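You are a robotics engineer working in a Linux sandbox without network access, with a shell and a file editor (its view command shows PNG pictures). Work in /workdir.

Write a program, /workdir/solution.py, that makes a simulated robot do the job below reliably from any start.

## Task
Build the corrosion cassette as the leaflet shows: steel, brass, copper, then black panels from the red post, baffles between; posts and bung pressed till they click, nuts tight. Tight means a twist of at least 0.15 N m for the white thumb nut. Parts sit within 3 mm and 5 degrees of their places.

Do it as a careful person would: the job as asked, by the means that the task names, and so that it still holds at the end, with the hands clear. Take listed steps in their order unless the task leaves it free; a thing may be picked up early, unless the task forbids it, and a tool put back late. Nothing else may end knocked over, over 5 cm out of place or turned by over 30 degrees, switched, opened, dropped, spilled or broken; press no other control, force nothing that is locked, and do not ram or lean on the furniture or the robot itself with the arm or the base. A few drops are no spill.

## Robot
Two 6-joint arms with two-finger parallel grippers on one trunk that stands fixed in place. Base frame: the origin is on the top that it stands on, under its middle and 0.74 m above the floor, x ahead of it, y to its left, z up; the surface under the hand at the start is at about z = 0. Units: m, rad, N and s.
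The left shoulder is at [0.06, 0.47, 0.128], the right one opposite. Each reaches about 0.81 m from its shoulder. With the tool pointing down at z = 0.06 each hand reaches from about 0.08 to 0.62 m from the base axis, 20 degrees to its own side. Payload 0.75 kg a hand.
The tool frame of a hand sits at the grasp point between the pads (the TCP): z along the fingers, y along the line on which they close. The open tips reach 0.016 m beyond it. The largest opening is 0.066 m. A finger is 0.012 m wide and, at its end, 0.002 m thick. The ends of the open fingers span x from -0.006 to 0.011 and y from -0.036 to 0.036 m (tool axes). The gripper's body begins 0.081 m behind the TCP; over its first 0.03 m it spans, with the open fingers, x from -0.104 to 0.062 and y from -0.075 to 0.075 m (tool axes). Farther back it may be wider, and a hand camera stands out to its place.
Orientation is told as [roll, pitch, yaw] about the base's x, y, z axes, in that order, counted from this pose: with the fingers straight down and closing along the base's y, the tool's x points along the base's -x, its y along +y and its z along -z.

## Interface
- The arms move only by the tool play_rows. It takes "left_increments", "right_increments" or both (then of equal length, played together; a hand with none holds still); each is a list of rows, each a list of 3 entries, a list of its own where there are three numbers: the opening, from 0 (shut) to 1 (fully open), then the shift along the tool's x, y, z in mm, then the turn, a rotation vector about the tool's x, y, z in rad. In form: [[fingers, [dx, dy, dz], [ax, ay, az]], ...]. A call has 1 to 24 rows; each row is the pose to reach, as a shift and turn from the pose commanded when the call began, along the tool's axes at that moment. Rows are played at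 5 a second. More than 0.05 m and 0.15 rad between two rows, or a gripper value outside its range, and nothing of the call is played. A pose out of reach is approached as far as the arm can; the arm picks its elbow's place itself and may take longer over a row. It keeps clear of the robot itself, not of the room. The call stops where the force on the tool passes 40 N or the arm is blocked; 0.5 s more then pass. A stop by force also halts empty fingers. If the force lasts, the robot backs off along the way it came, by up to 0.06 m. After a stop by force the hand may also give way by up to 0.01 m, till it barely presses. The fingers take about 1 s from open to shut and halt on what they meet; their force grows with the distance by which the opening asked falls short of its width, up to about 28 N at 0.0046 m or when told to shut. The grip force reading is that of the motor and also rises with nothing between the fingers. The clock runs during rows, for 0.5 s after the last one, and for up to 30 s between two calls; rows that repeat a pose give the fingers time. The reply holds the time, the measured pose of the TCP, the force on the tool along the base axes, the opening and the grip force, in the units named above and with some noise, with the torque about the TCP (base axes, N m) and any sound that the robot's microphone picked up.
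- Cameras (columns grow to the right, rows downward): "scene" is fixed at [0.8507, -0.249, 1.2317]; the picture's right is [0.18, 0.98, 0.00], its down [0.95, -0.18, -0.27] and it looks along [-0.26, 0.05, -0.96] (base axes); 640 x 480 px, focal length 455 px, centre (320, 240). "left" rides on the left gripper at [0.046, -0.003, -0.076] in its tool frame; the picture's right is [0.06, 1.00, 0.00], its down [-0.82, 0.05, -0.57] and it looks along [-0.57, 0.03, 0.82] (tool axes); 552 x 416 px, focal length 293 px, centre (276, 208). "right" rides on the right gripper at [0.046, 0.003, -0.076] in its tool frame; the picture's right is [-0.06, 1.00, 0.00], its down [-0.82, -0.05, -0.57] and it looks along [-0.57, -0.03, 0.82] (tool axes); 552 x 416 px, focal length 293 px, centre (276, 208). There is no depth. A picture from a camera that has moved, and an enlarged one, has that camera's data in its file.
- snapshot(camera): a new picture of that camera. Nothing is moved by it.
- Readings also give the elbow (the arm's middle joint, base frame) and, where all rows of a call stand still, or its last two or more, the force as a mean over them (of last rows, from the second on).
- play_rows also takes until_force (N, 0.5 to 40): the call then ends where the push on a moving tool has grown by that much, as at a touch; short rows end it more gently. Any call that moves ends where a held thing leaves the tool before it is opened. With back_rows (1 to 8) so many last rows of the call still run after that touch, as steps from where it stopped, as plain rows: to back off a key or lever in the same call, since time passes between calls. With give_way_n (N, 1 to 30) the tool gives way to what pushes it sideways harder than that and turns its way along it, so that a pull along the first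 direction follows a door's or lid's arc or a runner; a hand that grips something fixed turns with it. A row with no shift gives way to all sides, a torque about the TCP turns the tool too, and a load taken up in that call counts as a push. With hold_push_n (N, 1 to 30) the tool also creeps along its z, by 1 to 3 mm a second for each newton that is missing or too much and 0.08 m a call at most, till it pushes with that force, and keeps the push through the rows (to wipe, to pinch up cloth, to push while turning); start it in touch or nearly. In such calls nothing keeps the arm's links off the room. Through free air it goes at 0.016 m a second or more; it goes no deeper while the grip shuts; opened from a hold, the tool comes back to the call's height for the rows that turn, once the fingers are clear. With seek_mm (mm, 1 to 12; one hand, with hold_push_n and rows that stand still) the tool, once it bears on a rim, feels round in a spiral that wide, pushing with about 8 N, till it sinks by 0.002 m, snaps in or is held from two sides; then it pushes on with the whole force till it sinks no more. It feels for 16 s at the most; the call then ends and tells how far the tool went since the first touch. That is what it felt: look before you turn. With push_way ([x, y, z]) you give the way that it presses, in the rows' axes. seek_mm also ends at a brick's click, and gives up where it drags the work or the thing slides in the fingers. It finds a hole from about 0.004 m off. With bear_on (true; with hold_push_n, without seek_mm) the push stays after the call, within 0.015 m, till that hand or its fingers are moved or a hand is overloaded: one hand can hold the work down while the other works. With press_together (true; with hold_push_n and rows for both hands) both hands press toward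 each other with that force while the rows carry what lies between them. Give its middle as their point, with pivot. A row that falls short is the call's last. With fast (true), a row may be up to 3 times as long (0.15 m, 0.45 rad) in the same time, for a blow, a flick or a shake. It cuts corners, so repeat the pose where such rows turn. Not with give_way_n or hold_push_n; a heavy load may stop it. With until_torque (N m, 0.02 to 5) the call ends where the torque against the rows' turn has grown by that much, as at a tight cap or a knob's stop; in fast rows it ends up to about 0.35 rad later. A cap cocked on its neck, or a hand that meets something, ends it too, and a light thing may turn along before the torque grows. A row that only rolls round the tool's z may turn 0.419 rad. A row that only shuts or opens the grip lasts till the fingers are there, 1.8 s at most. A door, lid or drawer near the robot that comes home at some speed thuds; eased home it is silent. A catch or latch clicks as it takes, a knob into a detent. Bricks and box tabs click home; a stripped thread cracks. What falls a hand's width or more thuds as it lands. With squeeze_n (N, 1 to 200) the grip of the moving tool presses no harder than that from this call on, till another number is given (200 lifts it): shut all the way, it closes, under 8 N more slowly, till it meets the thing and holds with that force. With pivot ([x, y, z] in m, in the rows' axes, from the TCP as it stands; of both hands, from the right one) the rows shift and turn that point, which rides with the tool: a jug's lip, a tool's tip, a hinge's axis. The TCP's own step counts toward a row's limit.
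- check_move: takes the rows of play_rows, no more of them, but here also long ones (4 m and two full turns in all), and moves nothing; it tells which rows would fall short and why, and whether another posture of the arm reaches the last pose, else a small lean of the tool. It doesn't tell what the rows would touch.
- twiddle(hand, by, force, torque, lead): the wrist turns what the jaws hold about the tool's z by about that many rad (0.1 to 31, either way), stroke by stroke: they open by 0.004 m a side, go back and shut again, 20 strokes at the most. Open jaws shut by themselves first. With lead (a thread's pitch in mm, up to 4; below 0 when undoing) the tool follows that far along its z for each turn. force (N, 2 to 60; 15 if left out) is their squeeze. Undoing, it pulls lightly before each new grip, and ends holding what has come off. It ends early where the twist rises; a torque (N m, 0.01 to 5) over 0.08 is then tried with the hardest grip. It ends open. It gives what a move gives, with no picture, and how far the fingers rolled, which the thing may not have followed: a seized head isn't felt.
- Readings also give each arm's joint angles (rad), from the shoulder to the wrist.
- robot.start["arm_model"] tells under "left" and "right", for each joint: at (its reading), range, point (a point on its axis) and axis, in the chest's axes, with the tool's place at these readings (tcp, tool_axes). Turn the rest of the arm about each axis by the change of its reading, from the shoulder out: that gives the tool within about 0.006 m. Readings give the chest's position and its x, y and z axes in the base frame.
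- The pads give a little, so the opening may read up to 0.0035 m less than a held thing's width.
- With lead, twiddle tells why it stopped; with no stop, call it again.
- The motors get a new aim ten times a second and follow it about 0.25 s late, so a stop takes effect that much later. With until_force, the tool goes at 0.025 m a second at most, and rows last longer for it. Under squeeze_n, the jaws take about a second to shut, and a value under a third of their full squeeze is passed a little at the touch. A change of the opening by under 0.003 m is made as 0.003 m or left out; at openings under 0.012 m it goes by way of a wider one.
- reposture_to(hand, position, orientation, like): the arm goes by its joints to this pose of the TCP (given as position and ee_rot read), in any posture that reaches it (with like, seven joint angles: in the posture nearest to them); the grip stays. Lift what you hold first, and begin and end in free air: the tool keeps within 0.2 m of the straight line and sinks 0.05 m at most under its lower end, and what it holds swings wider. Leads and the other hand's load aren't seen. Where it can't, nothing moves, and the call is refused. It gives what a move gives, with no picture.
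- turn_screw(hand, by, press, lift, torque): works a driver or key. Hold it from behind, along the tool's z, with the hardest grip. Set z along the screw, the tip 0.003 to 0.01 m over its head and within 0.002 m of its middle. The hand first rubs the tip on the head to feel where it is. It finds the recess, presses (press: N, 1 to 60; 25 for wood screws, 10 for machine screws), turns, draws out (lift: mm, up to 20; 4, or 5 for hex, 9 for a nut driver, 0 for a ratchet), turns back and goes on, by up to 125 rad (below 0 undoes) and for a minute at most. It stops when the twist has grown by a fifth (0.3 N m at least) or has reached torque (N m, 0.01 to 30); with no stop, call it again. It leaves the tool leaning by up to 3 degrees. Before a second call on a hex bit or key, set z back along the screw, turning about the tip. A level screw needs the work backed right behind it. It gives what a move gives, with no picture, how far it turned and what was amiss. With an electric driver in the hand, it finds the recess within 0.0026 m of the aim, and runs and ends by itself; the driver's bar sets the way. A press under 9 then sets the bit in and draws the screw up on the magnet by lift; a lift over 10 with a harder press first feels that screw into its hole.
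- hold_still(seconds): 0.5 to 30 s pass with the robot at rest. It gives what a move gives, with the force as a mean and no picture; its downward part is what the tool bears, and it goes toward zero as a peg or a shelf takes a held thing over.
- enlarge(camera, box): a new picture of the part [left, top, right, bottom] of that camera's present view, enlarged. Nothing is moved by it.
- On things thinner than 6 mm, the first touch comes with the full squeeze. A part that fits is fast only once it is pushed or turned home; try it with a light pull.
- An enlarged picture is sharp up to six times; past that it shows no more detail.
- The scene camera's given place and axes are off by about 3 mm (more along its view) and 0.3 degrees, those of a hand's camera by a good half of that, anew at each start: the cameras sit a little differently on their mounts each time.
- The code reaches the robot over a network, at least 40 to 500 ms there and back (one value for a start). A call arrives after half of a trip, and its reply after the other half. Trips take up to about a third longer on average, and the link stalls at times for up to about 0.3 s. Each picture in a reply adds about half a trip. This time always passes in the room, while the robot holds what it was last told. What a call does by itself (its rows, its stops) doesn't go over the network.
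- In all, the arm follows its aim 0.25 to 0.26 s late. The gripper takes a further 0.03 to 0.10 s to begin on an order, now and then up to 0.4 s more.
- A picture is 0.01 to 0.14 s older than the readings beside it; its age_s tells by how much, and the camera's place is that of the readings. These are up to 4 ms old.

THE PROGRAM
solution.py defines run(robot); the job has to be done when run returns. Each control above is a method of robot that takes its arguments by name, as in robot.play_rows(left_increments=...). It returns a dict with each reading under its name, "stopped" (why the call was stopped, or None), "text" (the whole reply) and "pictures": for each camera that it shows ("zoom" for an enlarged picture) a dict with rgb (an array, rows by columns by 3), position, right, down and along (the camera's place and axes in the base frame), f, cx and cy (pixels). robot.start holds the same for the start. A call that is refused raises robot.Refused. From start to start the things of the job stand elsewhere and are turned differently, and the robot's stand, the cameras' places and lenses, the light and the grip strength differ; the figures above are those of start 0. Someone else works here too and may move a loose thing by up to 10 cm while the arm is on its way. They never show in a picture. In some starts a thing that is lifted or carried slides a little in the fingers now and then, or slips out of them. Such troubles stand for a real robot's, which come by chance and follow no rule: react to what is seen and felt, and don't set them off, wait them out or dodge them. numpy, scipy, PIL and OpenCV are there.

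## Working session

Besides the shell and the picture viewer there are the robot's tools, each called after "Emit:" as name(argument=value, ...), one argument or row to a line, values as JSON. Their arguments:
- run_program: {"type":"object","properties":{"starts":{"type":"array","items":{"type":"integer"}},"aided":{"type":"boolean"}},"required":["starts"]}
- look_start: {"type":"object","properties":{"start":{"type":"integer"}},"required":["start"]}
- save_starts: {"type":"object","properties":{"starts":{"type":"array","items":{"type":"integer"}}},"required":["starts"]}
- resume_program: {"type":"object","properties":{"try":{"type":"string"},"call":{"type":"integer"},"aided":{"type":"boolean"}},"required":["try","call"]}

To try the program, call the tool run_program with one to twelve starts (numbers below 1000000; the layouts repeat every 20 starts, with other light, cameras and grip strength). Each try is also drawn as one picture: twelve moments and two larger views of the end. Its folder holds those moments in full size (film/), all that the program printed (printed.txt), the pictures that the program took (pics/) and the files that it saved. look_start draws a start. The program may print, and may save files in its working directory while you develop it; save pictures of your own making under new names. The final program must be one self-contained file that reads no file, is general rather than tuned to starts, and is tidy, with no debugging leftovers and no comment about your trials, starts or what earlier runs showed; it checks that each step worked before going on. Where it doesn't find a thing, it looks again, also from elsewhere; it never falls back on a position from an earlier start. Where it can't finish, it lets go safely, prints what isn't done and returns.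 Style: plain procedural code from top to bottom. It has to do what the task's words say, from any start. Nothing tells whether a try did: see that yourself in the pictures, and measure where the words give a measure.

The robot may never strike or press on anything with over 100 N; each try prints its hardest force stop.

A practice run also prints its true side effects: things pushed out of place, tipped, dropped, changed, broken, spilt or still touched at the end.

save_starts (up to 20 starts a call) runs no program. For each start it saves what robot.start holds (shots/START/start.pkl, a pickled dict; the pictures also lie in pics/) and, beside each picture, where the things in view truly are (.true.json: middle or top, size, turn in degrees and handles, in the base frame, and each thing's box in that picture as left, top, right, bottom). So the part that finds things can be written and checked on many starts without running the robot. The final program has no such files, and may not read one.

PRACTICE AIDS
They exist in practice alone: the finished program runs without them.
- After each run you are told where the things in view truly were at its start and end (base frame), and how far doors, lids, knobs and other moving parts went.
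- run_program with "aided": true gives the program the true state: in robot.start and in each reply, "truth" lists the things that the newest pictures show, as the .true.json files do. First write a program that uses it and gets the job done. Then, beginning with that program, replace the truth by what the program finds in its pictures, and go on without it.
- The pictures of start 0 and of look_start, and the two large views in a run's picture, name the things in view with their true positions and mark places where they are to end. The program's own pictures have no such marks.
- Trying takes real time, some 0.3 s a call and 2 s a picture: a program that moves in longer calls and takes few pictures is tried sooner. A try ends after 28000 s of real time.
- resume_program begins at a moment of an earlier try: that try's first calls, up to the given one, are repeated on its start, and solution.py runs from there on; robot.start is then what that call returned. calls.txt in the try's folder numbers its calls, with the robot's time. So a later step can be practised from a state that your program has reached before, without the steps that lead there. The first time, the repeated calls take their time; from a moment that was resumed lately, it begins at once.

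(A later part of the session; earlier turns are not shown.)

```bash
cd /workdir; ls -la dev; wc -l dev/p*.py
```

```text
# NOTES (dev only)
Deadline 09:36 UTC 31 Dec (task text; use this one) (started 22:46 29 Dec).
total 728
drwxr-xr-x 2 agent agent   4096 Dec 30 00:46 .
drwxr-xr-x 7 agent agent   4096 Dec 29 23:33 ..
-rw-r--r-- 1 agent agent 493402 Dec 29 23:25 cal.pkl
-rw-r--r-- 1 agent agent   2085 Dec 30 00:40 dbg.py
-rw-r--r-- 1 agent agent   1409 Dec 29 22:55 e1.py
-rw-r--r-- 1 agent agent   1907 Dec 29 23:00 e2.py
-rw-r--r-- 1 agent agent   1158 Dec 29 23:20 e3.py
-rw-r--r-- 1 agent agent   1685 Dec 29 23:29 e4.py
-rw-r--r-- 1 agent agent   1648 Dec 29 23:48 e5.py
-rw-r--r-- 1 agent agent    425 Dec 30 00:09 e6.py
-rw-r--r-- 1 agent agent    644 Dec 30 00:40 e7.py
-rw-r--r-- 1 agent agent    750 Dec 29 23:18 lay.py
-rw-r--r-- 1 agent agent   2134 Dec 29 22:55 lib0.py
-rwxr-xr-x 1 agent agent    242 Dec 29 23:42 mk.sh
-rw-r--r-- 1 agent agent   2162 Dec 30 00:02 p0_geom.py
-rw-r--r-- 1 agent agent   4244 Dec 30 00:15 p1_shapes.py
-rw-r--r-- 1 agent agent   3660 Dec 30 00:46 p2_parts.py
-rw-r--r-- 1 agent agent   8949 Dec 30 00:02 p3_vision.py
-rw-r--r-- 1 agent agent   7838 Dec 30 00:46 p4_state.py
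-rw-r--r-- 1 agent agent   5917 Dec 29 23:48 p5_rows.py
-rw-r--r-- 1 agent agent   3642 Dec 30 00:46 p5z_kinds.py
-rw-r--r-- 1 agent agent   4952 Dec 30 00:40 p6_room.py
-rw-r--r-- 1 agent agent   3053 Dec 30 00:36 p6t_travel.py
-rw-r--r-- 1 agent agent   6789 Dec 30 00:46 p7_look.py
-rw-r--r-- 1 agent agent  19007 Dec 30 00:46 p8_find.py
-rw-r--r-- 1 agent agent   8076 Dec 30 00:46 p9a_plan.py
-rw-r--r-- 1 agent agent   9574 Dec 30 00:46 p9b_handle.py
-rw-r--r-- 1 agent agent   3771 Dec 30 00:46 sim.py
-rw-r--r-- 1 agent agent   3081 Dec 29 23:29 t1.py
-rw-r--r-- 1 agent agent    941 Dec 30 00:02 t10.py
-rw-r--r-- 1 agent agent    150 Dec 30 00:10 t11.py
-rw-r--r-- 1 agent agent   1157 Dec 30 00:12 t12.py
-rw-r--r-- 1 agent agent    328 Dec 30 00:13 t13.py
-rw-r--r-- 1 agent agent    951 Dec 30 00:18 t14.py
-rw-r--r-- 1 agent agent    703 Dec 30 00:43 t15.py
-rw-r--r-- 1 agent agent    733 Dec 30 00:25 t16.py
-rw-r--r-- 1 agent agent   3004 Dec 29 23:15 t2.py
-rw-r--r-- 1 agent agent   1752 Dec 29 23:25 t3.py
-rw-r--r-- 1 agent agent   2025 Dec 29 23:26 t4.py
-rw-r--r-- 1 agent agent   1907 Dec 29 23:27 t5.py
-rw-r--r-- 1 agent agent   2176 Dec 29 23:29 t6.py
-rw-r--r-- 1 agent agent    469 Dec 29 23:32 t7.py
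-rw-r--r-- 1 agent agent   1956 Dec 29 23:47 t8.py
-rw-r--r-- 1 agent agent   2038 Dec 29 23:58 t9.py
-rw-r--r-- 1 agent agent   4305 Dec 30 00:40 u.py
-rw-r--r-- 1 agent agent    844 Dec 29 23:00 util.py
-rw-r--r-- 1 agent agent    295 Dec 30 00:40 v.py
   88 dev/p0_geom.py
   91 dev/p1_shapes.py
   62 dev/p2_parts.py
  179 dev/p3_vision.py
  205 dev/p4_state.py
  127 dev/p5_rows.py
   56 dev/p5z_kinds.py
   98 dev/p6_room.py
   69 dev/p6t_travel.py
  136 dev/p7_look.py
  326 dev/p8_find.py
  141 dev/p9a_plan.py
  222 dev/p9b_handle.py
 1800 total
```

```bash
cd /workdir/dev; cat p0_geom.py p1_shapes.py p2_parts.py
```

```text
import cv2
import numpy as np
from scipy.ndimage import distance_transform_edt
from scipy.optimize import linear_sum_assignment
from scipy.spatial import ConvexHull, cKDTree
from scipy.spatial.transform import Rotation

MM = 0.001
X, Y, Z = np.eye(3)
DOWN = np.diag([-1.0, 1.0, -1.0])
RANDOM = np.random.default_rng(0)


# ---------------------------------------------------------------- frames

def unit(v):
    v = np.asarray(v, float)
    return v / np.maximum(np.linalg.norm(v, axis=-1, keepdims=True), 1e-12)


def rot(vector):
    return Rotation.from_rotvec(vector).as_matrix()


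def turn(axis, degrees):
    return rot(unit(axis) * np.radians(degrees))


def rotvec(R):
    return Rotation.from_matrix(R).as_rotvec()


def frame(R=np.eye(3), p=(0, 0, 0)):
    T = np.zeros(np.broadcast_shapes(np.shape(R)[:-2], np.shape(p)[:-1]) + (4, 4))
    T[..., :3, :3], T[..., :3, 3], T[..., 3, 3] = R, p, 1
    return T


def shift(x, y, z):
    """A frame shifted by so many millimetres."""
    return frame(p=np.array([x, y, z]) * MM)


def moved(T, d):
    return frame(T[..., :3, :3], T[..., :3, 3] + d)


def inv(T):
    back = np.swapaxes(T[..., :3, :3], -1, -2)
    return frame(back, -(back @ T[..., :3, 3:])[..., 0])


def apply(T, points):
    """Points carried by one frame, or by each of a stack of frames."""
    if T.ndim == 2:
        return np.asarray(points) @ T[:3, :3].T + T[:3, 3]
    return points @ np.swapaxes(T[..., :3, :3], -1, -2) + T[..., None, :3, 3]


def adjoint(T):
    """Takes a small step in the axes of T to a motion of the whole room."""
    R = T[:3, :3]
    return np.block([[R, np.cross(np.eye(3), T[:3, 3]) @ R], [np.zeros((3, 3)), R]])


def step_of(T):
    return np.r_[T[:3, 3], rotvec(T[:3, :3])]


def frame_of(step):
    return frame(rot(step[3:]), step[:3])


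def between(A, B, s):
    return A @ frame_of(s * step_of(inv(A) @ B))


def angle(a, b):
    return np.degrees(np.arccos(np.clip(unit(a) @ unit(b), -1, 1)))


def swing(a, b):
    """The shortest rotation that takes direction a to direction b."""
    return turn(np.cross(a, b), angle(a, b))


def heading(v):
    return np.degrees(np.arctan2(v[1], v[0]))


# ---------------------------------------------------------------- shapes (given in millimetres)

def solid(corners, lined=True):
    """A convex body: its corners, its face planes and its sharp edges."""
    corners = np.array(corners, float) * MM
    planes = ConvexHull(corners).equations
    planes = planes[np.unique(np.round(planes, 6) + 0.0, axis=0, return_index=True)[1]]
    on = np.abs(corners @ planes[:, :3].T + planes[:, 3]) < 1e-7
    lines = []
    for i in range(len(corners) if lined else 0):
        for j in range(i):
            faces = planes[on[i] & on[j], :3]
            if len(faces) == 2:
                lines.append((corners[i], corners[j]))
    return dict(corners=corners, planes=planes, lines=lines)


def box(x0, x1, y0, y1, z0, z1, lined=True):
    return solid([(x, y, z) for x in (x0, x1) for y in (y0, y1) for z in (z0, z1)], lined)


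def ring_points(radius, z, x=0.0, y=0.0, n=16):
    a = np.arange(n) * 2 * np.pi / n
    return np.c_[x + radius * np.cos(a), y + radius * np.sin(a), np.full(n, float(z))]


def circle(radius, z, x=0.0, y=0.0):
    return outline(ring_points(radius, z, x, y, 8 * max(4, round(radius))))


def outline(corners):
    corners = np.array(corners, float) * MM
    return list(zip(corners, np.roll(corners, -1, 0)))


def square(half, z, x=0.0, y=0.0):
    return outline([(x + a * half, y + b * half, z) for a, b in ((1, 1), (1, -1), (-1, -1), (-1, 1))])


def rod(radius, z0, z1, x=0.0, y=0.0):
    """An upright cylinder; its side lines depend on where it is seen from."""
    body = solid(np.r_[ring_points(radius, z0, x, y), ring_points(radius, z1, x, y)], False)
    body["lines"] = circle(radius, z0, x, y) + circle(radius, z1, x, y)
    body["rod"] = np.array([radius, z0, z1, x, y]) * MM
    return body


def shape(solids, marks=()):
    """A rigid thing: solids that hide what is behind them, and points along its true edges."""
    planes = np.zeros((len(solids), max(len(s["planes"]) for s in solids), 4))
    planes[:, :, 3] = -1
    for k, s in enumerate(solids):
        planes[k, :len(s["planes"])] = s["planes"]
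    lines = [line for s in solids for line in s["lines"]]
    points, ways, marked = [np.zeros((0, 3))], [np.zeros((0, 3))], [np.zeros(0, bool)]
    for k, (a, b) in enumerate(lines + list(marks)):
        n = max(1, round(np.linalg.norm(b - a) / MM))
        points.append(a + np.outer((np.arange(n) + 0.5) / n, b - a))
        ways.append(np.tile(unit(b - a), (n, 1)))
        marked.append(np.full(n, k >= len(lines)))
    points, ways, marked = np.concatenate(points), np.concatenate(ways), np.concatenate(marked)
    u = unit(np.cross(ways, [0.31, 0.53, 0.79]))
    filled = np.zeros(len(points))
    for a in np.arange(24) * np.pi / 12:
        probe = points + 0.2 * MM * (np.cos(a) * u + np.sin(a) * np.cross(ways, u))
        filled += ((planes[:, :, :3] @ probe.T + planes[:, :, 3:]) < 0).all(1).any(0)
    keep = marked | ((np.abs(filled - 12) > 1) & (filled < 22))
    bounds = np.array([[s["corners"].min(0), s["corners"].max(0)] for s in solids])
    return dict(solids=solids, planes=planes, points=points[keep], ways=ways[keep], bounds=bounds,
                corners=np.concatenate([s["corners"] for s in solids]), rods=[s["rod"] for s in solids if "rod" in s])


def skin(form, spacing):
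    """Points spread over the surface of a shape, about so many millimetres apart."""
    points = []
    for body in form["solids"]:
        for a, b, c in body["corners"][ConvexHull(body["corners"]).simplices]:
            n = int(2 * max(np.linalg.norm(b - a), np.linalg.norm(c - a), np.linalg.norm(c - b)) / (spacing * MM)) + 1
            i, j = np.triu_indices(n + 1)
            points.append(a + np.outer(i, b - a) / n + np.outer(j - i, c - a) / n)
    points = np.concatenate([form["corners"]] + points)
    return points[np.sort(np.unique(np.floor(points / (spacing * MM) + 0.37), axis=0, return_index=True)[1])]


def gap_to(form, points):
    """About how far points are from a shape; below zero they are inside."""
    points = points.astype(np.float32)
    return np.min([(points @ body["planes"][:, :3].T.astype(np.float32) + body["planes"][:, 3].astype(np.float32)).max(-1)
                   for body in form["solids"]], 0)


# ---------------------------------------------------------------- the kit

def tooth(x0, x1, y0, y1, z0, z1):
    outline_xz = ((x0, z0), (x1, z0), (x1, z1 - 3), (x1 - 2, z1), (x0 + 2, z1), (x0, z1 - 3))
    return solid([(x, y, z) for y in (y0, y1) for x, z in outline_xz])


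def comb(slots, end, y0, y1, z0, z1):
    sides = [-end] + [x + side * 1.9 for x in slots for side in (-1, 1)] + [end]
    return [tooth(a, b, y0, y1, z0, z1) for a, b in zip(sides[::2], sides[1::2])]


def tag_holder(x, y, z):
    profile = ((1.9, 0), (6.2, 0), (6.2, 10.7), (4.1, 13.7), (3.9, 13.7), (1.9, 10.7))
    walls = [solid([(x + end, y + side * b, z + c) for end in (-21, 21) for b, c in profile]) for side in (-1, 1)]
    return walls + [box(x + a, x + a + 3, y - 6.4, y + 6.4, z, z + 13.7) for a in (-24, 21)]


def fingertip(side):
    body = solid([(x, side * y, z) for x, y, z in (
        (7.5, 0.05, 16.6), (-1.7, 0, 15.3), (7.5, 2.05, 16.6), (-1.7, 2, 15.3),
        (16.1, 17.45, -23.4), (16.1, 3.65, -23.4), (-16.3, 3.95, -23.4), (-16.3, 16.15, -23.4))])
    return shape([dict(body, lines=[(a, b) for a, b in body["lines"] if max(a[2], b[2]) > 0])])


SLOTS = range(-100, 101, 20)
RACK_SLOTS = [(x, y) for y in (75, 0, -75) for x in (-63, -21, 21, 63)]
CUPS = ((-120.6, 52), (-58.6, 52))

BASE = shape(
    [box(-170, 170, -64, 64, 0, 18)] + tag_holder(70, -52, 18)
    + [rod(3, 18, 30.6, x, y) for x in (-119, 119) for y in (-24, 24)],
    [line for x in (-148, 148) for line in circle(16.85, 18, x) + circle(10, 18, x) + square(5.6, 18, x)]
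    + circle(11.85, 18, -80, -48) + circle(7, 18, -80, -48))
RAIL = shape(
    [box(-127, -111, -7, 7, 0, 22), box(111, 127, -7, 7, 0, 22), box(-111, 111, -2, 7, 0, 8),
     solid([(x, y, z) for x in (-111, 111) for y, z in ((-7, 0), (-7, 22), (-4, 22), (-2, 19.7), (-2, 0))])]
    + comb(SLOTS, 111, -2, 7, 8, 21.9), circle(4.4, 22, -119) + circle(4.4, 22, 119))
PANEL = shape([box(-1.5, 1.5, -25, 25, 0, 60)])
TAG = shape([box(-20, 20, -1.5, 1.5, 0, 42)])
POST = shape([box(-5, 5, -5, 5, -13, 0), rod(9, 0, 69), rod(4, 69, 94.3)])
KEEPER = shape([box(-160, 160, -10, 10, 0, 12)], circle(5.4, 12, -148) + circle(5.4, 12, 148))
NUT = shape([rod(8.9, 0, 8), rod(13.6, 8, 20.6)], circle(4.2, 20.7))
BUNG = shape([rod(5, -8, 0), rod(9, 0, 15.6)])
RACK = shape([box(-94.4, 94.4, -135, 194, 0, 6)] + tag_holder(30, 152, 6)
             + [t for y in (-75, 0, 75) for t in comb((-63, -21, 21, 63), 75, y - 18, y + 18, 6, 20.2)])
BOARD = shape([box(-160.3, 169, -104.4, 84.6, 0, 6), rod(8.5, 6, 20, 123, 52)] + [rod(11.5, 6, 20, x, y) for x, y in CUPS])
SHEET = frame(turn(Y, -30))
LEAFLET = shape([solid(apply(SHEET, [(x, y, z) for x in (-3, 0) for y in (-210, 210) for z in (1, 298)]))])

FINGER_SECTIONS = ((16, -1.7, 7.5, 0, 2.1), (-35.5, -22.5, 21.5, 6, 25.5), (-56, -27, 26, 8, 27))
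FINGERS = [shape([solid([(x, side * y, z) for z, x0, x1, y0, y1 in FINGER_SECTIONS for x in (x0, x1) for y in (y0, y1)]),
                  box(-19, 18, side * 8, side * 27.5, -77, -56)]) for side in (-1, 1)]
FINGERTIPS = [fingertip(side) for side in (-1, 1)]
GRIPPER = shape([box(-19, 18, -75, 75, -101, -77), box(-40, 28, -23, 23, -137, -86), box(18, 44, -5, 5, -93, -84),
                 solid([(x, y, z) for y in (-11, 11) for x, z in ((40, -84), (53, -75), (62, -87), (49, -96))]),
                 solid([(x, y, z) for y in (-24, 24) for x, z in ((-104, -94), (-117, -117), (-76, -138), (-66, -113))]),
                 box(-76, -40, -15, 15, -136, -113), box(-30, 30, -30, 30, -215, -137)])
LINKS = [shape([box(-28, 28, -35, 35, -25, length + 25)]) for length in (306, 300)]
FOOT = shape([rod(110, 0, 15), rod(75, 15, 90)])
```

```bash
cd /workdir/dev; cat p3_vision.py p4_state.py p5_rows.py
```

```text
# ---------------------------------------------------------------- pictures

def camera_frame(picture):
    R = np.array([picture["right"], picture["down"], picture["along"]], float).T
    u, _, v = np.linalg.svd(R)
    return frame(u @ v, picture["position"])


def tone_of(rgb):
    return np.log(rgb.astype(np.float32) + 25)


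def view_of(picture, T):
    """A picture with its lens and with the camera's frame T."""
    rgb = np.asarray(picture["rgb"])[:, :, :3]
    return dict(rgb=rgb, tone=tone_of(rgb), T=T, f=picture["f"],
                centre=np.array([picture["cx"] - 0.5, picture["cy"] - 0.5]), blurred={})


def project(view, points):
    c = apply(inv(view["T"]), points)
    return view["centre"] + view["f"] * c[..., :2] / np.maximum(c[..., 2:], 1e-3)


def on_level(view, pixels, z):
    """Where the rays through these pixels meet the height z."""
    flat = (np.asarray(pixels, float) - view["centre"]) / view["f"]
    rays = np.concatenate([flat, np.ones(flat.shape[:-1] + (1,))], -1) @ view["T"][:3, :3].T
    return view["T"][:3, 3] + rays * (z - view["T"][2, 3]) / np.minimum(rays[..., 2:], -1e-3)


def inside(view, pixels, border=3):
    height, width = view["rgb"].shape[:2]
    return ((pixels > border) & (pixels < [width - 1 - border, height - 1 - border])).all(-1)


def sample(image, pixels):
    flat = pixels.reshape(-1, pixels.shape[-2], 2).astype(np.float32)
    out = cv2.remap(image, flat[..., 0], flat[..., 1], cv2.INTER_LINEAR, borderMode=cv2.BORDER_REPLICATE)
    return out.reshape(pixels.shape[:-1] + (-1,))


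def hidden(points, eye, things, grow=-0.08 * MM):
    """Which points are cut off from the eye by any of the (shape, frame) pairs."""
    out = np.zeros(len(points), bool)
    for form, T in things:
        p, e = apply(inv(T), points), apply(inv(T), eye)
        d = e - p
        d[np.abs(d) < 1e-9] = 1e-9
        for planes, (low, high) in zip(form["planes"], form["bounds"]):
            a, b = (low - abs(grow) - p) / d, (high + abs(grow) - p) / d
            near = np.flatnonzero(~out & (np.minimum(a, b).max(1).clip(0) < np.maximum(a, b).min(1).clip(None, 1)))
            if len(near):
                gap = p[near] @ planes[:, :3].T + planes[:, 3] - grow
                rate = d[near] @ planes[:, :3].T + 1e-15
                t = -gap / rate
                out[near] = np.where(rate < 0, t, 0).max(1).clip(0) < np.where(rate > 0, t, 1).min(1).clip(None, 1)
    return out


def edges_of(things, eye):
    """Points and directions along the edges of the (shape, frame) pairs, as seen from the eye."""
    points, ways = [], []
    for form, T in things:
        p, w = [form["points"]], [form["ways"]]
        e = apply(inv(T), eye)
        for radius, z0, z1, x, y in form["rods"]:
            far = np.hypot(e[0] - x, e[1] - y)
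            for sign in (-1, 1) if far > 1.2 * radius else ():
                a = np.arctan2(e[1] - y, e[0] - x) + sign * np.arccos(radius / far)
                z = np.arange(z0 + 0.5 * MM, z1, MM)
                p.append(np.c_[np.full(len(z), x + radius * np.cos(a)), np.full(len(z), y + radius * np.sin(a)), z])
                w.append(np.tile(Z, (len(z), 1)))
        points.append(apply(T, np.concatenate(p)))
        ways.append(np.concatenate(w) @ T[:3, :3].T)
    return np.concatenate(points), np.concatenate(ways)


def visible_edges(view, things, screens, most):
    """Edge points of the things that the view should show, with their directions."""
    eye = view["T"][:3, 3]
    points, ways = edges_of(things, eye)
    pixels = project(view, points)
    keep = inside(view, pixels) & ((points - eye) @ view["T"][:3, 2] > 0.02)
    keep &= np.linalg.norm(np.cross(ways, unit(points - eye)), axis=1) > 0.25
    order = np.flatnonzero(keep)
    order = order[np.random.default_rng(1).permutation(len(order))]
    order = order[np.sort(np.unique(np.c_[pixels[order] // 3, np.round(2 * ways[order])], axis=0, return_index=True)[1])]
    order = order[:4 * most]
    order = order[~hidden(points[order], eye, things)]
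    order = order[~hidden(points[order], eye, screens, 1.0 * MM)][:most]
    return points[order], ways[order]


def edge_profiles(view, points, ways, T, reach):
    """Across each edge point: how sharply the picture changes, and how a step of frame T moves the point."""
    pixels = project(view, points)
    along = unit(project(view, points + 0.1 * MM * ways) - pixels)
    across = np.c_[-along[:, 1], along[:, 0]]
    pitch = max(0.5, reach / 14)
    offsets = np.arange(-16, 17) * pitch
    blur = round(max(0.7, 0.7 * pitch), 1)
    if blur not in view["blurred"]:
        view["blurred"][blur] = cv2.GaussianBlur(view["tone"], (0, 0), blur)
    grid = pixels[:, None] + offsets[None, :, None] * across[:, None]
    span = max(1.5, pitch) * along[:, None]
    before, middle, after = (sample(view["blurred"][blur], grid + s * span) for s in (-1, 0, 1))
    mean = (before + middle + after) / 3
    change = (mean[:, 2:] - mean[:, :-2]) / (2 * pitch)
    drift = (after - before)[:, 1:-1] / (2 * max(1.5, pitch))
    size = [np.sqrt(c.mean(2) ** 2 + 4 * c.var(2)) * blur for c in (change, drift)]
    strength = np.maximum(size[0] - size[1], 0) * inside(view, grid[:, 1:-1], 1)
    arms = points - T[:3, 3]
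    moves = [np.tile(a, (len(points), 1)) for a in T[:3, :3].T] + [np.cross(a, arms) for a in T[:3, :3].T]
    rates = np.stack([((project(view, points + 1e-5 * m) - pixels) * across).sum(1) / 1e-5 for m in moves], 1)
    return strength, offsets[1:-1], rates, pixels


def edge_peaks(strength, offsets):
    """The crests of the profiles: their exact offsets, and weights that saturate with contrast."""
    a, b, c = strength[:, :-2], strength[:, 1:-1], strength[:, 2:]
    crest = (b > a) & (b >= c) & (b > 0.004)
    where = offsets[1:-1] + (offsets[1] - offsets[0]) * 0.5 * (c - a) / np.maximum(2 * b - a - c, 1e-9) * crest
    return where, crest * b ** 2 / (b ** 2 + 0.016 ** 2) * (b / (b.max(1, keepdims=True) + 1e-9)) ** 0.3


def fit(views, parts, guess, spread, screens=(), search=True, most=350):
    """Fit the frame of a rigid group of (shape, local frame) pairs to the edges in the views.

    spread is the covariance of the guess, as a step in its own axes. Returns the frame, the
    information that the edges gave, the share of them that was found and their number."""
    values, vectors = np.linalg.eigh(spread)
    root = vectors * np.sqrt(np.maximum(values, 1e-12))
    T, z, left = guess, np.zeros(6), np.eye(6)
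    share, count = 0.0, 0
    for stage in range(5):
        things = [(form, T @ local) for form, local in parts]
        rows = []
        for view in views:
            points, ways = visible_edges(view, things, screens, most)
            if len(points) < 4:
                continue
            rates = edge_profiles(view, points, ways, T, 7)[2] @ root
            doubt = np.percentile(np.linalg.norm(rates @ left, axis=1), 80)
            reach = np.clip(2.5 * doubt, 7, 70)
            strength, offsets = edge_profiles(view, points, ways, T, reach)[:2]
            rows.append(edge_peaks(strength, offsets) + (rates, np.full(len(points), offsets[1] - offsets[0])))
        if not rows:
            return guess, np.zeros((6, 6)), 0.0, 0
        where, weight, rates, pitch = (np.concatenate(column) for column in zip(*rows))
        trust = min(1.0, 60 / len(pitch))
        dz = np.zeros(6)
        if search and stage < 2:
            grid = np.arange(-16, 17)
            table = (weight[:, :, None] * np.exp(-0.5 * ((where / pitch[:, None])[:, :, None] - grid) ** 2)).max(1)
            pool = RANDOM.normal(size=(2500, 6)) @ left.T
            pool[0] = 0
            for size in (0.4, 0.25, 0.15, 0.08, 0):
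                slots = np.clip(np.rint(pool @ (rates / pitch[:, None]).T).astype(int) + 16, 0, 32)
                score = 2 * trust * table[np.arange(len(pitch)), slots].sum(1) - 0.5 * ((z + pool) ** 2).sum(1)
                best = pool[np.argsort(-score)[:30]]
                pool = np.r_[best, np.repeat(best, 25, 0) + size * RANDOM.normal(size=(750, 6)) @ left.T]
            dz = best[0]
        for width in (2.5, 2.0, 1.6, 1.6, 1.6) if stage < 4 else (1.6, 1.6, 1.6):
            miss = where - (rates @ dz)[:, None]
            near = weight * np.exp(-0.5 * (miss / (width * pitch[:, None])) ** 2)
            total = near.sum(1)
            pull = (near * miss).sum(1) / (total + 1e-9)
            sure = trust * total / (total + 0.15) / (1.2 * pitch) ** 2
            knowledge = (rates * sure[:, None]).T @ rates + np.eye(6)
            dz = dz + np.linalg.solve(knowledge, rates.T @ (sure * pull) - z - dz)
        share, count = float(np.mean(near.max(1) > 0.15)), len(pitch)
        z = z + dz
        T = guess @ frame_of(root @ z)
        left = np.linalg.cholesky(np.linalg.inv(knowledge) * 9 + np.eye(6) * 0.3 ** (2 * stage + 2))
    back = np.linalg.inv(root)
    return T, back.T @ (knowledge - np.eye(6)) @ back, share, count


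# ---------------------------------------------------------------- the arms

HANDS = ("left", "right")
OTHER = {"left": "right", "right": "left"}
SIDE = {"left": 1, "right": -1}
UPPER, FORE, TOOL, CRANK = 0.3059, 0.300, 0.1997, 0.1963
LOWEST = np.array([-2.6, -1.2, 0.33, -2.8, 0.3, -2.93])
HIGHEST = np.array([2.6, 1.36, 2.7, 2.8, 2.1, 2.93])
ARM = {}
LINK = {}


def about(axis, angles):
    c, s = np.cos(angles)[..., None, None], np.sin(angles)[..., None, None]
    return c * np.eye(3) + s * np.cross(np.eye(3), axis) + (1 - c) * np.outer(axis, axis)


def chain(hand, q):
    """For joint angles q (waist, shoulder, elbow, forearm, wrist, roll): tool frame, elbow, wrist and axes."""
    q = np.asarray(q, float)
    waist = about(Z, q[..., 0])
    upper = waist @ about(Y, q[..., 1])
    fore = upper @ about(Y, q[..., 2]) @ about(Z, q[..., 3])
    tool = fore @ about(Y, q[..., 4]) @ about(Z, q[..., 5])
    elbow = ARM[hand]["shoulder"] + UPPER * upper[..., 2]
    wrist = elbow + FORE * fore[..., 2]
    axes = (waist[..., 2], waist[..., 1], waist[..., 1], fore[..., 2], fore[..., 1], tool[..., 2])
    return frame(tool, wrist + TOOL * tool[..., 2]), elbow, wrist, axes


def tool_at(hand, q):
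    return chain(hand, q)[0]


def joint_motions(hand, q):
    """The motion of the tool for a unit turn of each joint."""
    _, elbow, wrist, axes = chain(hand, q)
    points = 2 * [ARM[hand]["shoulder"]] + [elbow] + 3 * [wrist]
    return np.array([np.r_[np.cross(p, a), a] for p, a in zip(points, axes)]).T


def joints_for(hand, T):
    """Joint angles for one tool frame or a stack of them; out of reach, the elbow comes out straight."""
    w = T[..., :3, 3] - TOOL * T[..., :3, 2] - ARM[hand]["shoulder"]
    waist = np.arctan2(w[..., 1], w[..., 0])
    bend = np.arccos(np.clip(((w ** 2).sum(-1) - UPPER ** 2 - FORE ** 2) / (2 * UPPER * FORE), -1, 1))
    lean = np.arctan2(np.hypot(w[..., 0], w[..., 1]), w[..., 2])
    lean = lean - np.arctan2(FORE * np.sin(bend), UPPER + FORE * np.cos(bend))
    M = about(Y, -lean - bend) @ about(Z, -waist) @ T[..., :3, :3]
    return np.stack([waist, lean, bend, np.arctan2(M[..., 1, 2], M[..., 0, 2]), np.arccos(np.clip(M[..., 2, 2], -1, 1)),
                     np.arctan2(M[..., 2, 1], -M[..., 2, 0])], -1)


def leeway(q):
    """How far the nearest joint is from the end of its useful range."""
    return np.minimum(q - LOWEST, HIGHEST - q).min(-1)


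def take_readings(reply):
    """Keep a reply, and the joint angles that agree best with its joint and pose readings."""
    LINK["reply"] = reply
    for hand in HANDS:
        r, sign = reply[hand + "_joint angles"], -SIDE[hand]
        q = np.array([sign * r[0], r[1] + CRANK, r[3] - CRANK, sign * r[4], r[5], sign * r[6]])
        read = frame(Rotation.from_euler("xyz", reply[hand + "_ee_rot"]).as_matrix() @ DOWN, reply[hand + "_position"])
        T, weights = tool_at(hand, q), np.array([10, 10, 10, 1, 1, 1])
        J = weights[:, None] * (adjoint(inv(T)) @ joint_motions(hand, q))
        q = q + np.linalg.solve(J.T @ J + np.eye(6), J.T @ (weights * step_of(inv(T) @ read)))
        ARM[hand].update(q=q, read=read, width=reply[hand + "_width"])


# ---------------------------------------------------------------- belief: one Kalman filter over all frames

NODES = {}
BELIEF = dict(P=np.zeros((0, 0)))


def doubt(millimetres, degrees):
    return np.diag(np.r_[np.ones(3) * millimetres * MM, np.radians(np.ones(3) * degrees)] ** 2)


def upright_doubt(T, millimetres, degrees):
    """A doubt that is given along the room's axes, as a step in the axes of T."""
    back = np.kron(np.eye(2), T[:3, :3].T)
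    return back @ doubt(np.array(millimetres), np.array(degrees)) @ back.T


FLEX = doubt(1.0, 0.3)


def set_node(name, T, spread, parent=None, **more):
    """Begin anew with a frame of which nothing else is known."""
    if name not in NODES:
        size = len(BELIEF["P"])
        BELIEF["P"] = np.pad(BELIEF["P"], (0, 6))
        NODES[name] = dict(at=slice(size, size + 6))
    node, P = NODES[name], BELIEF["P"]
    node.update(T=T, parent=parent, **more)
    P[node["at"]], P[:, node["at"]] = 0, 0
    P[node["at"], node["at"]] = spread


def loosen(name, spread):
    BELIEF["P"][NODES[name]["at"], NODES[name]["at"]] += spread


def joints(hand):
    """The joint angles as they truly are."""
    return ARM[hand]["q"] + NODES[hand + " joints"]["offsets"]


def where(name):
    if name is None:
        return np.eye(4)
    node = NODES[name]
    return (tool_at(name, joints(name)) if name in HANDS else where(node["parent"])) @ node["T"]


def sway(name):
    """How a frame moves in the room with each entry of the belief."""
    if name is None:
        return np.zeros((6, len(BELIEF["P"])))
    J = sway(NODES[name]["parent"])
    J[:, NODES[name]["at"]] += adjoint(where(name))
    if name in HANDS:
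        J[:, NODES[name + " joints"]["at"]] += joint_motions(name, joints(name))
    return J


def sway_against(name, other):
    return adjoint(inv(where(name))) @ (sway(name) - sway(other))


def spread_against(name, other):
    H = sway_against(name, other)
    return H @ BELIEF["P"] @ H.T


def learn(H, information, pull):
    """Take in a measurement of H times the belief, given by its information matrix and vector."""
    P = BELIEF["P"]
    gain = P @ H.T @ np.linalg.inv(np.eye(len(H)) + information @ H @ P @ H.T)
    change = gain @ pull
    P = P - gain @ information @ H @ P
    BELIEF["P"] = (P + P.T) / 2
    for node in NODES.values():
        if "offsets" in node:
            node["offsets"] = node["offsets"] + change[node["at"]]
        else:
            node["T"] = node["T"] @ frame_of(change[node["at"]])


def assume(name, other, T, spread):
    """Take in that a frame stands at T against another, within the given spread."""
    information = np.linalg.inv(spread)
    learn(sway_against(name, other), information, information @ step_of(inv(where(name)) @ where(other) @ T))


def attach(name, parent):
    """From now on a frame rides with another one (or with the room)."""
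    node, H, P = NODES[name], sway_against(name, parent), BELIEF["P"]
    node.update(T=inv(where(parent)) @ where(name), parent=parent)
    P[node["at"]] = H @ P
    P[:, node["at"]] = P @ H.T


def forget_flex(hand, before):
    """What the arm bends beyond its joint offsets holds only near one posture."""
    step = step_of(inv(before) @ ARM[hand]["read"])
    keep = np.exp(-(np.linalg.norm(step[:3]) / 0.5 + np.linalg.norm(step[3:]) / 2.0))
    node, P = NODES[hand], BELIEF["P"]
    node["T"] = frame_of(keep * step_of(node["T"]))
    P[node["at"]] *= keep
    P[:, node["at"]] *= keep
    loosen(hand, (1 - keep ** 2) * FLEX)


def call(control, **arguments):
    reply = getattr(LINK["robot"], control)(**arguments)
    if "left_position" in reply:
        before = {hand: ARM[hand]["read"] for hand in HANDS}
        take_readings(reply)
        for hand in HANDS:
            forget_flex(hand, before[hand])
    return reply


def begin(robot):
    start = robot.start
    LINK.update({"robot": robot, "first pictures": start["pictures"]})
    NODES.clear()
    BELIEF["P"] = np.zeros((0, 0))
    for hand in HANDS:
        ARM[hand] = dict(shoulder=np.add(start["arm_model"][hand]["point"][1], start["chest position"]),
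                         opening=FULL_OPENING, holds=None)
    take_readings(start)
    set_node("scene lens", camera_frame(start["pictures"]["scene"]), doubt([3, 3, 5], 0.3))
    for hand in HANDS:
        begin_drive(hand)
        set_node(hand + " joints", None, np.diag(np.radians([1.2, 0.6, 0.6, 3, 3, 3]) ** 2), offsets=np.zeros(6))
        set_node(hand, np.eye(4), FLEX)
        ARM[hand]["mount"] = inv(ARM[hand]["read"]) @ camera_frame(start["pictures"][hand])
        set_node(hand + " lens", ARM[hand]["mount"], doubt(1.7, 0.25), hand)


# ---------------------------------------------------------------- moving along given joint angles

FULL_OPENING = 0.066
POSTURE_SAG = np.array([1.5, 4, 4, 2, 3, 2]) * 1e-3
AIM_NOISE = doubt(0.55, 0.13)


def begin_drive(hand):
    """The aim leads each joint by a sag under its load, a friction band and a part that depends on the posture."""
    arm = ARM[hand]
    arm["lag"] = np.r_[0, -2.7, -2, -10, 0, 0, 2, 6.5, 7, 2, 2.5, 3, np.zeros(6)] * 1e-3
    spread = np.r_[np.zeros(6), 0.1, 0.6, 0.8, 6, 8, 8, 0.7, 1.5, 2, 0.7, 0.8, 0.8] * 1e-3
    arm["lag spread"] = np.diag(np.r_[spread, POSTURE_SAG] ** 2)
    lose_aim(hand)


def lose_aim(hand):
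    arm = ARM[hand]
    arm["lead"] = np.zeros(6)
    arm["aim"] = tool_at(hand, arm["q"] + lag_terms(hand, arm["q"], arm["lead"]) @ arm["lag"])
    arm["lag spread"][:6], arm["lag spread"][:, :6] = 0, 0
    arm["lag spread"][:6, :6] = adjoint(arm["aim"]) @ doubt(5, 0.6) @ adjoint(arm["aim"]).T


def lag_terms(hand, q, lead):
    T, elbow, wrist, _ = chain(hand, q)
    J, load = joint_motions(hand, q), np.zeros(6)
    for weight, point, count in ((6, (ARM[hand]["shoulder"] + 2 * elbow) / 3, 2), (9, (elbow + wrist) / 2, 3),
                                 (8, apply(T, [-0.01, 0, -0.125]), 6)):
        load[:count] -= weight * J[:, :count].T @ np.r_[Z, np.cross(point, Z)]
    return np.c_[np.diag(load), np.diag(lead * (1 + 0.14 * abs(load[1]) * np.eye(6)[1])), np.eye(6)]


def learn_lag(hand, began, free):
    """After a move: where each joint stands in its friction band and, in free air, what its lag really is."""
    arm = ARM[hand]
    q, P = arm["q"], arm["lag spread"]
    keep = np.exp(-np.linalg.norm(q - began) / 1.2) * 0.99
    arm["lag"][12:] *= keep
    P[18:] *= keep
    P[:, 18:] *= keep
    P[18:, 18:] += np.diag((1 - keep ** 2) * POSTURE_SAG ** 2)
    lag = joints_for(hand, arm["aim"]) - q
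    sag = lag_terms(hand, q, np.zeros(6)) @ arm["lag"]
    band = lag_terms(hand, q, np.ones(6)) @ arm["lag"] - sag
    slid = (np.abs(q - began) > 0.003) & ((q - began) * arm["lead"] > 0)
    arm["lead"] = np.where(slid, np.sign(q - began), np.clip((lag - sag) / band, -1, 1))
    if free and q[2] > 0.25:
        back = np.linalg.inv(joint_motions(hand, q))
        H = np.c_[-back, lag_terms(hand, q, arm["lead"])]
        noise = back @ adjoint(arm["aim"])
        noise = noise @ AIM_NOISE @ noise.T + np.diag(np.where(np.abs(arm["lead"]) < 1, 1.0, 0.2) ** 2 * band ** 2)
        gain = P @ H.T @ np.linalg.inv(H @ P @ H.T + noise)
        change = gain @ (lag - H[:, 6:] @ arm["lag"])
        arm["aim"] = frame_of(change[:6]) @ arm["aim"]
        arm["lag"] += change[6:]
        arm["lag"][6:12] = np.maximum(arm["lag"][6:12], 1e-3)
        P -= gain @ H @ P


def play(hand, path, free=True, **options):
    """Play one row for each set of true joint angles, aiming past sag and friction. Tells why it stopped, if it did."""
    arm = ARM[hand]
    for first in range(0, len(path), 24):
        at, began, rows = arm["q"], arm["q"], []
        for k, goal in enumerate(np.array(path[first:first + 24]) - NODES[hand + " joints"]["offsets"]):
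            moving = np.abs(goal - at) > 0.5e-3
            arm["lead"] = np.where(moving, np.sign(goal - at), arm["lead"] * (k > 0))
            at = np.where(moving, goal, at)
            aim = tool_at(hand, at + lag_terms(hand, at, arm["lead"]) @ arm["lag"])
            step = step_of(inv(arm["aim"]) @ aim)
            rows.append([arm["opening"] / FULL_OPENING, (step[:3] / MM).tolist(), step[3:].tolist()])
        stopped = call("play_rows", **{hand + "_increments": rows}, **options)["stopped"]
        if stopped:
            lose_aim(hand)
            return stopped
        arm["aim"] = aim
        learn_lag(hand, began, free and first + 24 >= len(path))
    return None


def joints_to(hand, T):
    """The true joint angles that bring the true tool to T."""
    return joints_for(hand, T @ inv(NODES[hand]["T"]))


def in_rows(hand, corners, pace=1.0):
    """Joint angles for rows along straight joint-space lines through the corners, eased at both ends."""
    fine = np.concatenate([np.linspace(a, b, 60, endpoint=False) for a, b in zip(corners, corners[1:])] + [corners[-1:]])
    tools = tool_at(hand, fine)
    shifts = np.linalg.norm(np.diff(tools[:, :3, 3], axis=0), axis=1) / 0.03
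    turns = np.linalg.norm(rotvec(np.swapaxes(tools[:-1, :3, :3], 1, 2) @ tools[1:, :3, :3]), axis=1) / 0.1
    effort = np.r_[0, np.cumsum(np.maximum(np.maximum(shifts, turns), np.abs(np.diff(fine, axis=0)).max(1) / 0.14))] / pace
    count = int(np.ceil(effort[-1])) + 2
    steps = np.minimum(1, np.minimum(np.arange(1, count + 1) / 2.5, np.arange(count - 1, -1, -1) / 3) + 0.02)
    marks = np.cumsum(steps) / steps.sum() * effort[-1]
    return np.stack([np.interp(marks, effort, column) for column in fine.T], 1)


def line_to(hand, T, step=0.01):
    """Joint angles for rows along a straight line from where the tool is, with a row of rest at the end."""
    here = where(hand)
    way = step_of(inv(here) @ T)
    count = int(max(np.linalg.norm(way[:3]) / step, np.linalg.norm(way[3:]) / 0.08)) + 1
    return joints_to(hand, np.array([between(here, T, min(1, (k + 1) / count)) for k in range(count + 1)]))


def miss_of(hand, T):
    step = step_of(inv(where(hand)) @ T)
    return max(np.linalg.norm(step[:3]), 0.08 * np.linalg.norm(step[3:]))


def settle(hand, T, within=1.0 * MM, tries=6):
    """Go straight to T in free air and correct until the readings agree."""
    for _ in range(tries):
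        if miss_of(hand, T) < within:
            break
        play(hand, line_to(hand, T))
    return miss_of(hand, T)


def set_fingers(hand, opening, **options):
    ARM[hand]["opening"] = float(np.clip(opening, 0, FULL_OPENING))
    row = [ARM[hand]["opening"] / FULL_OPENING, [0, 0, 0], [0, 0, 0]]
    return call("play_rows", **{hand + "_increments": [row] * 3}, **options)
```

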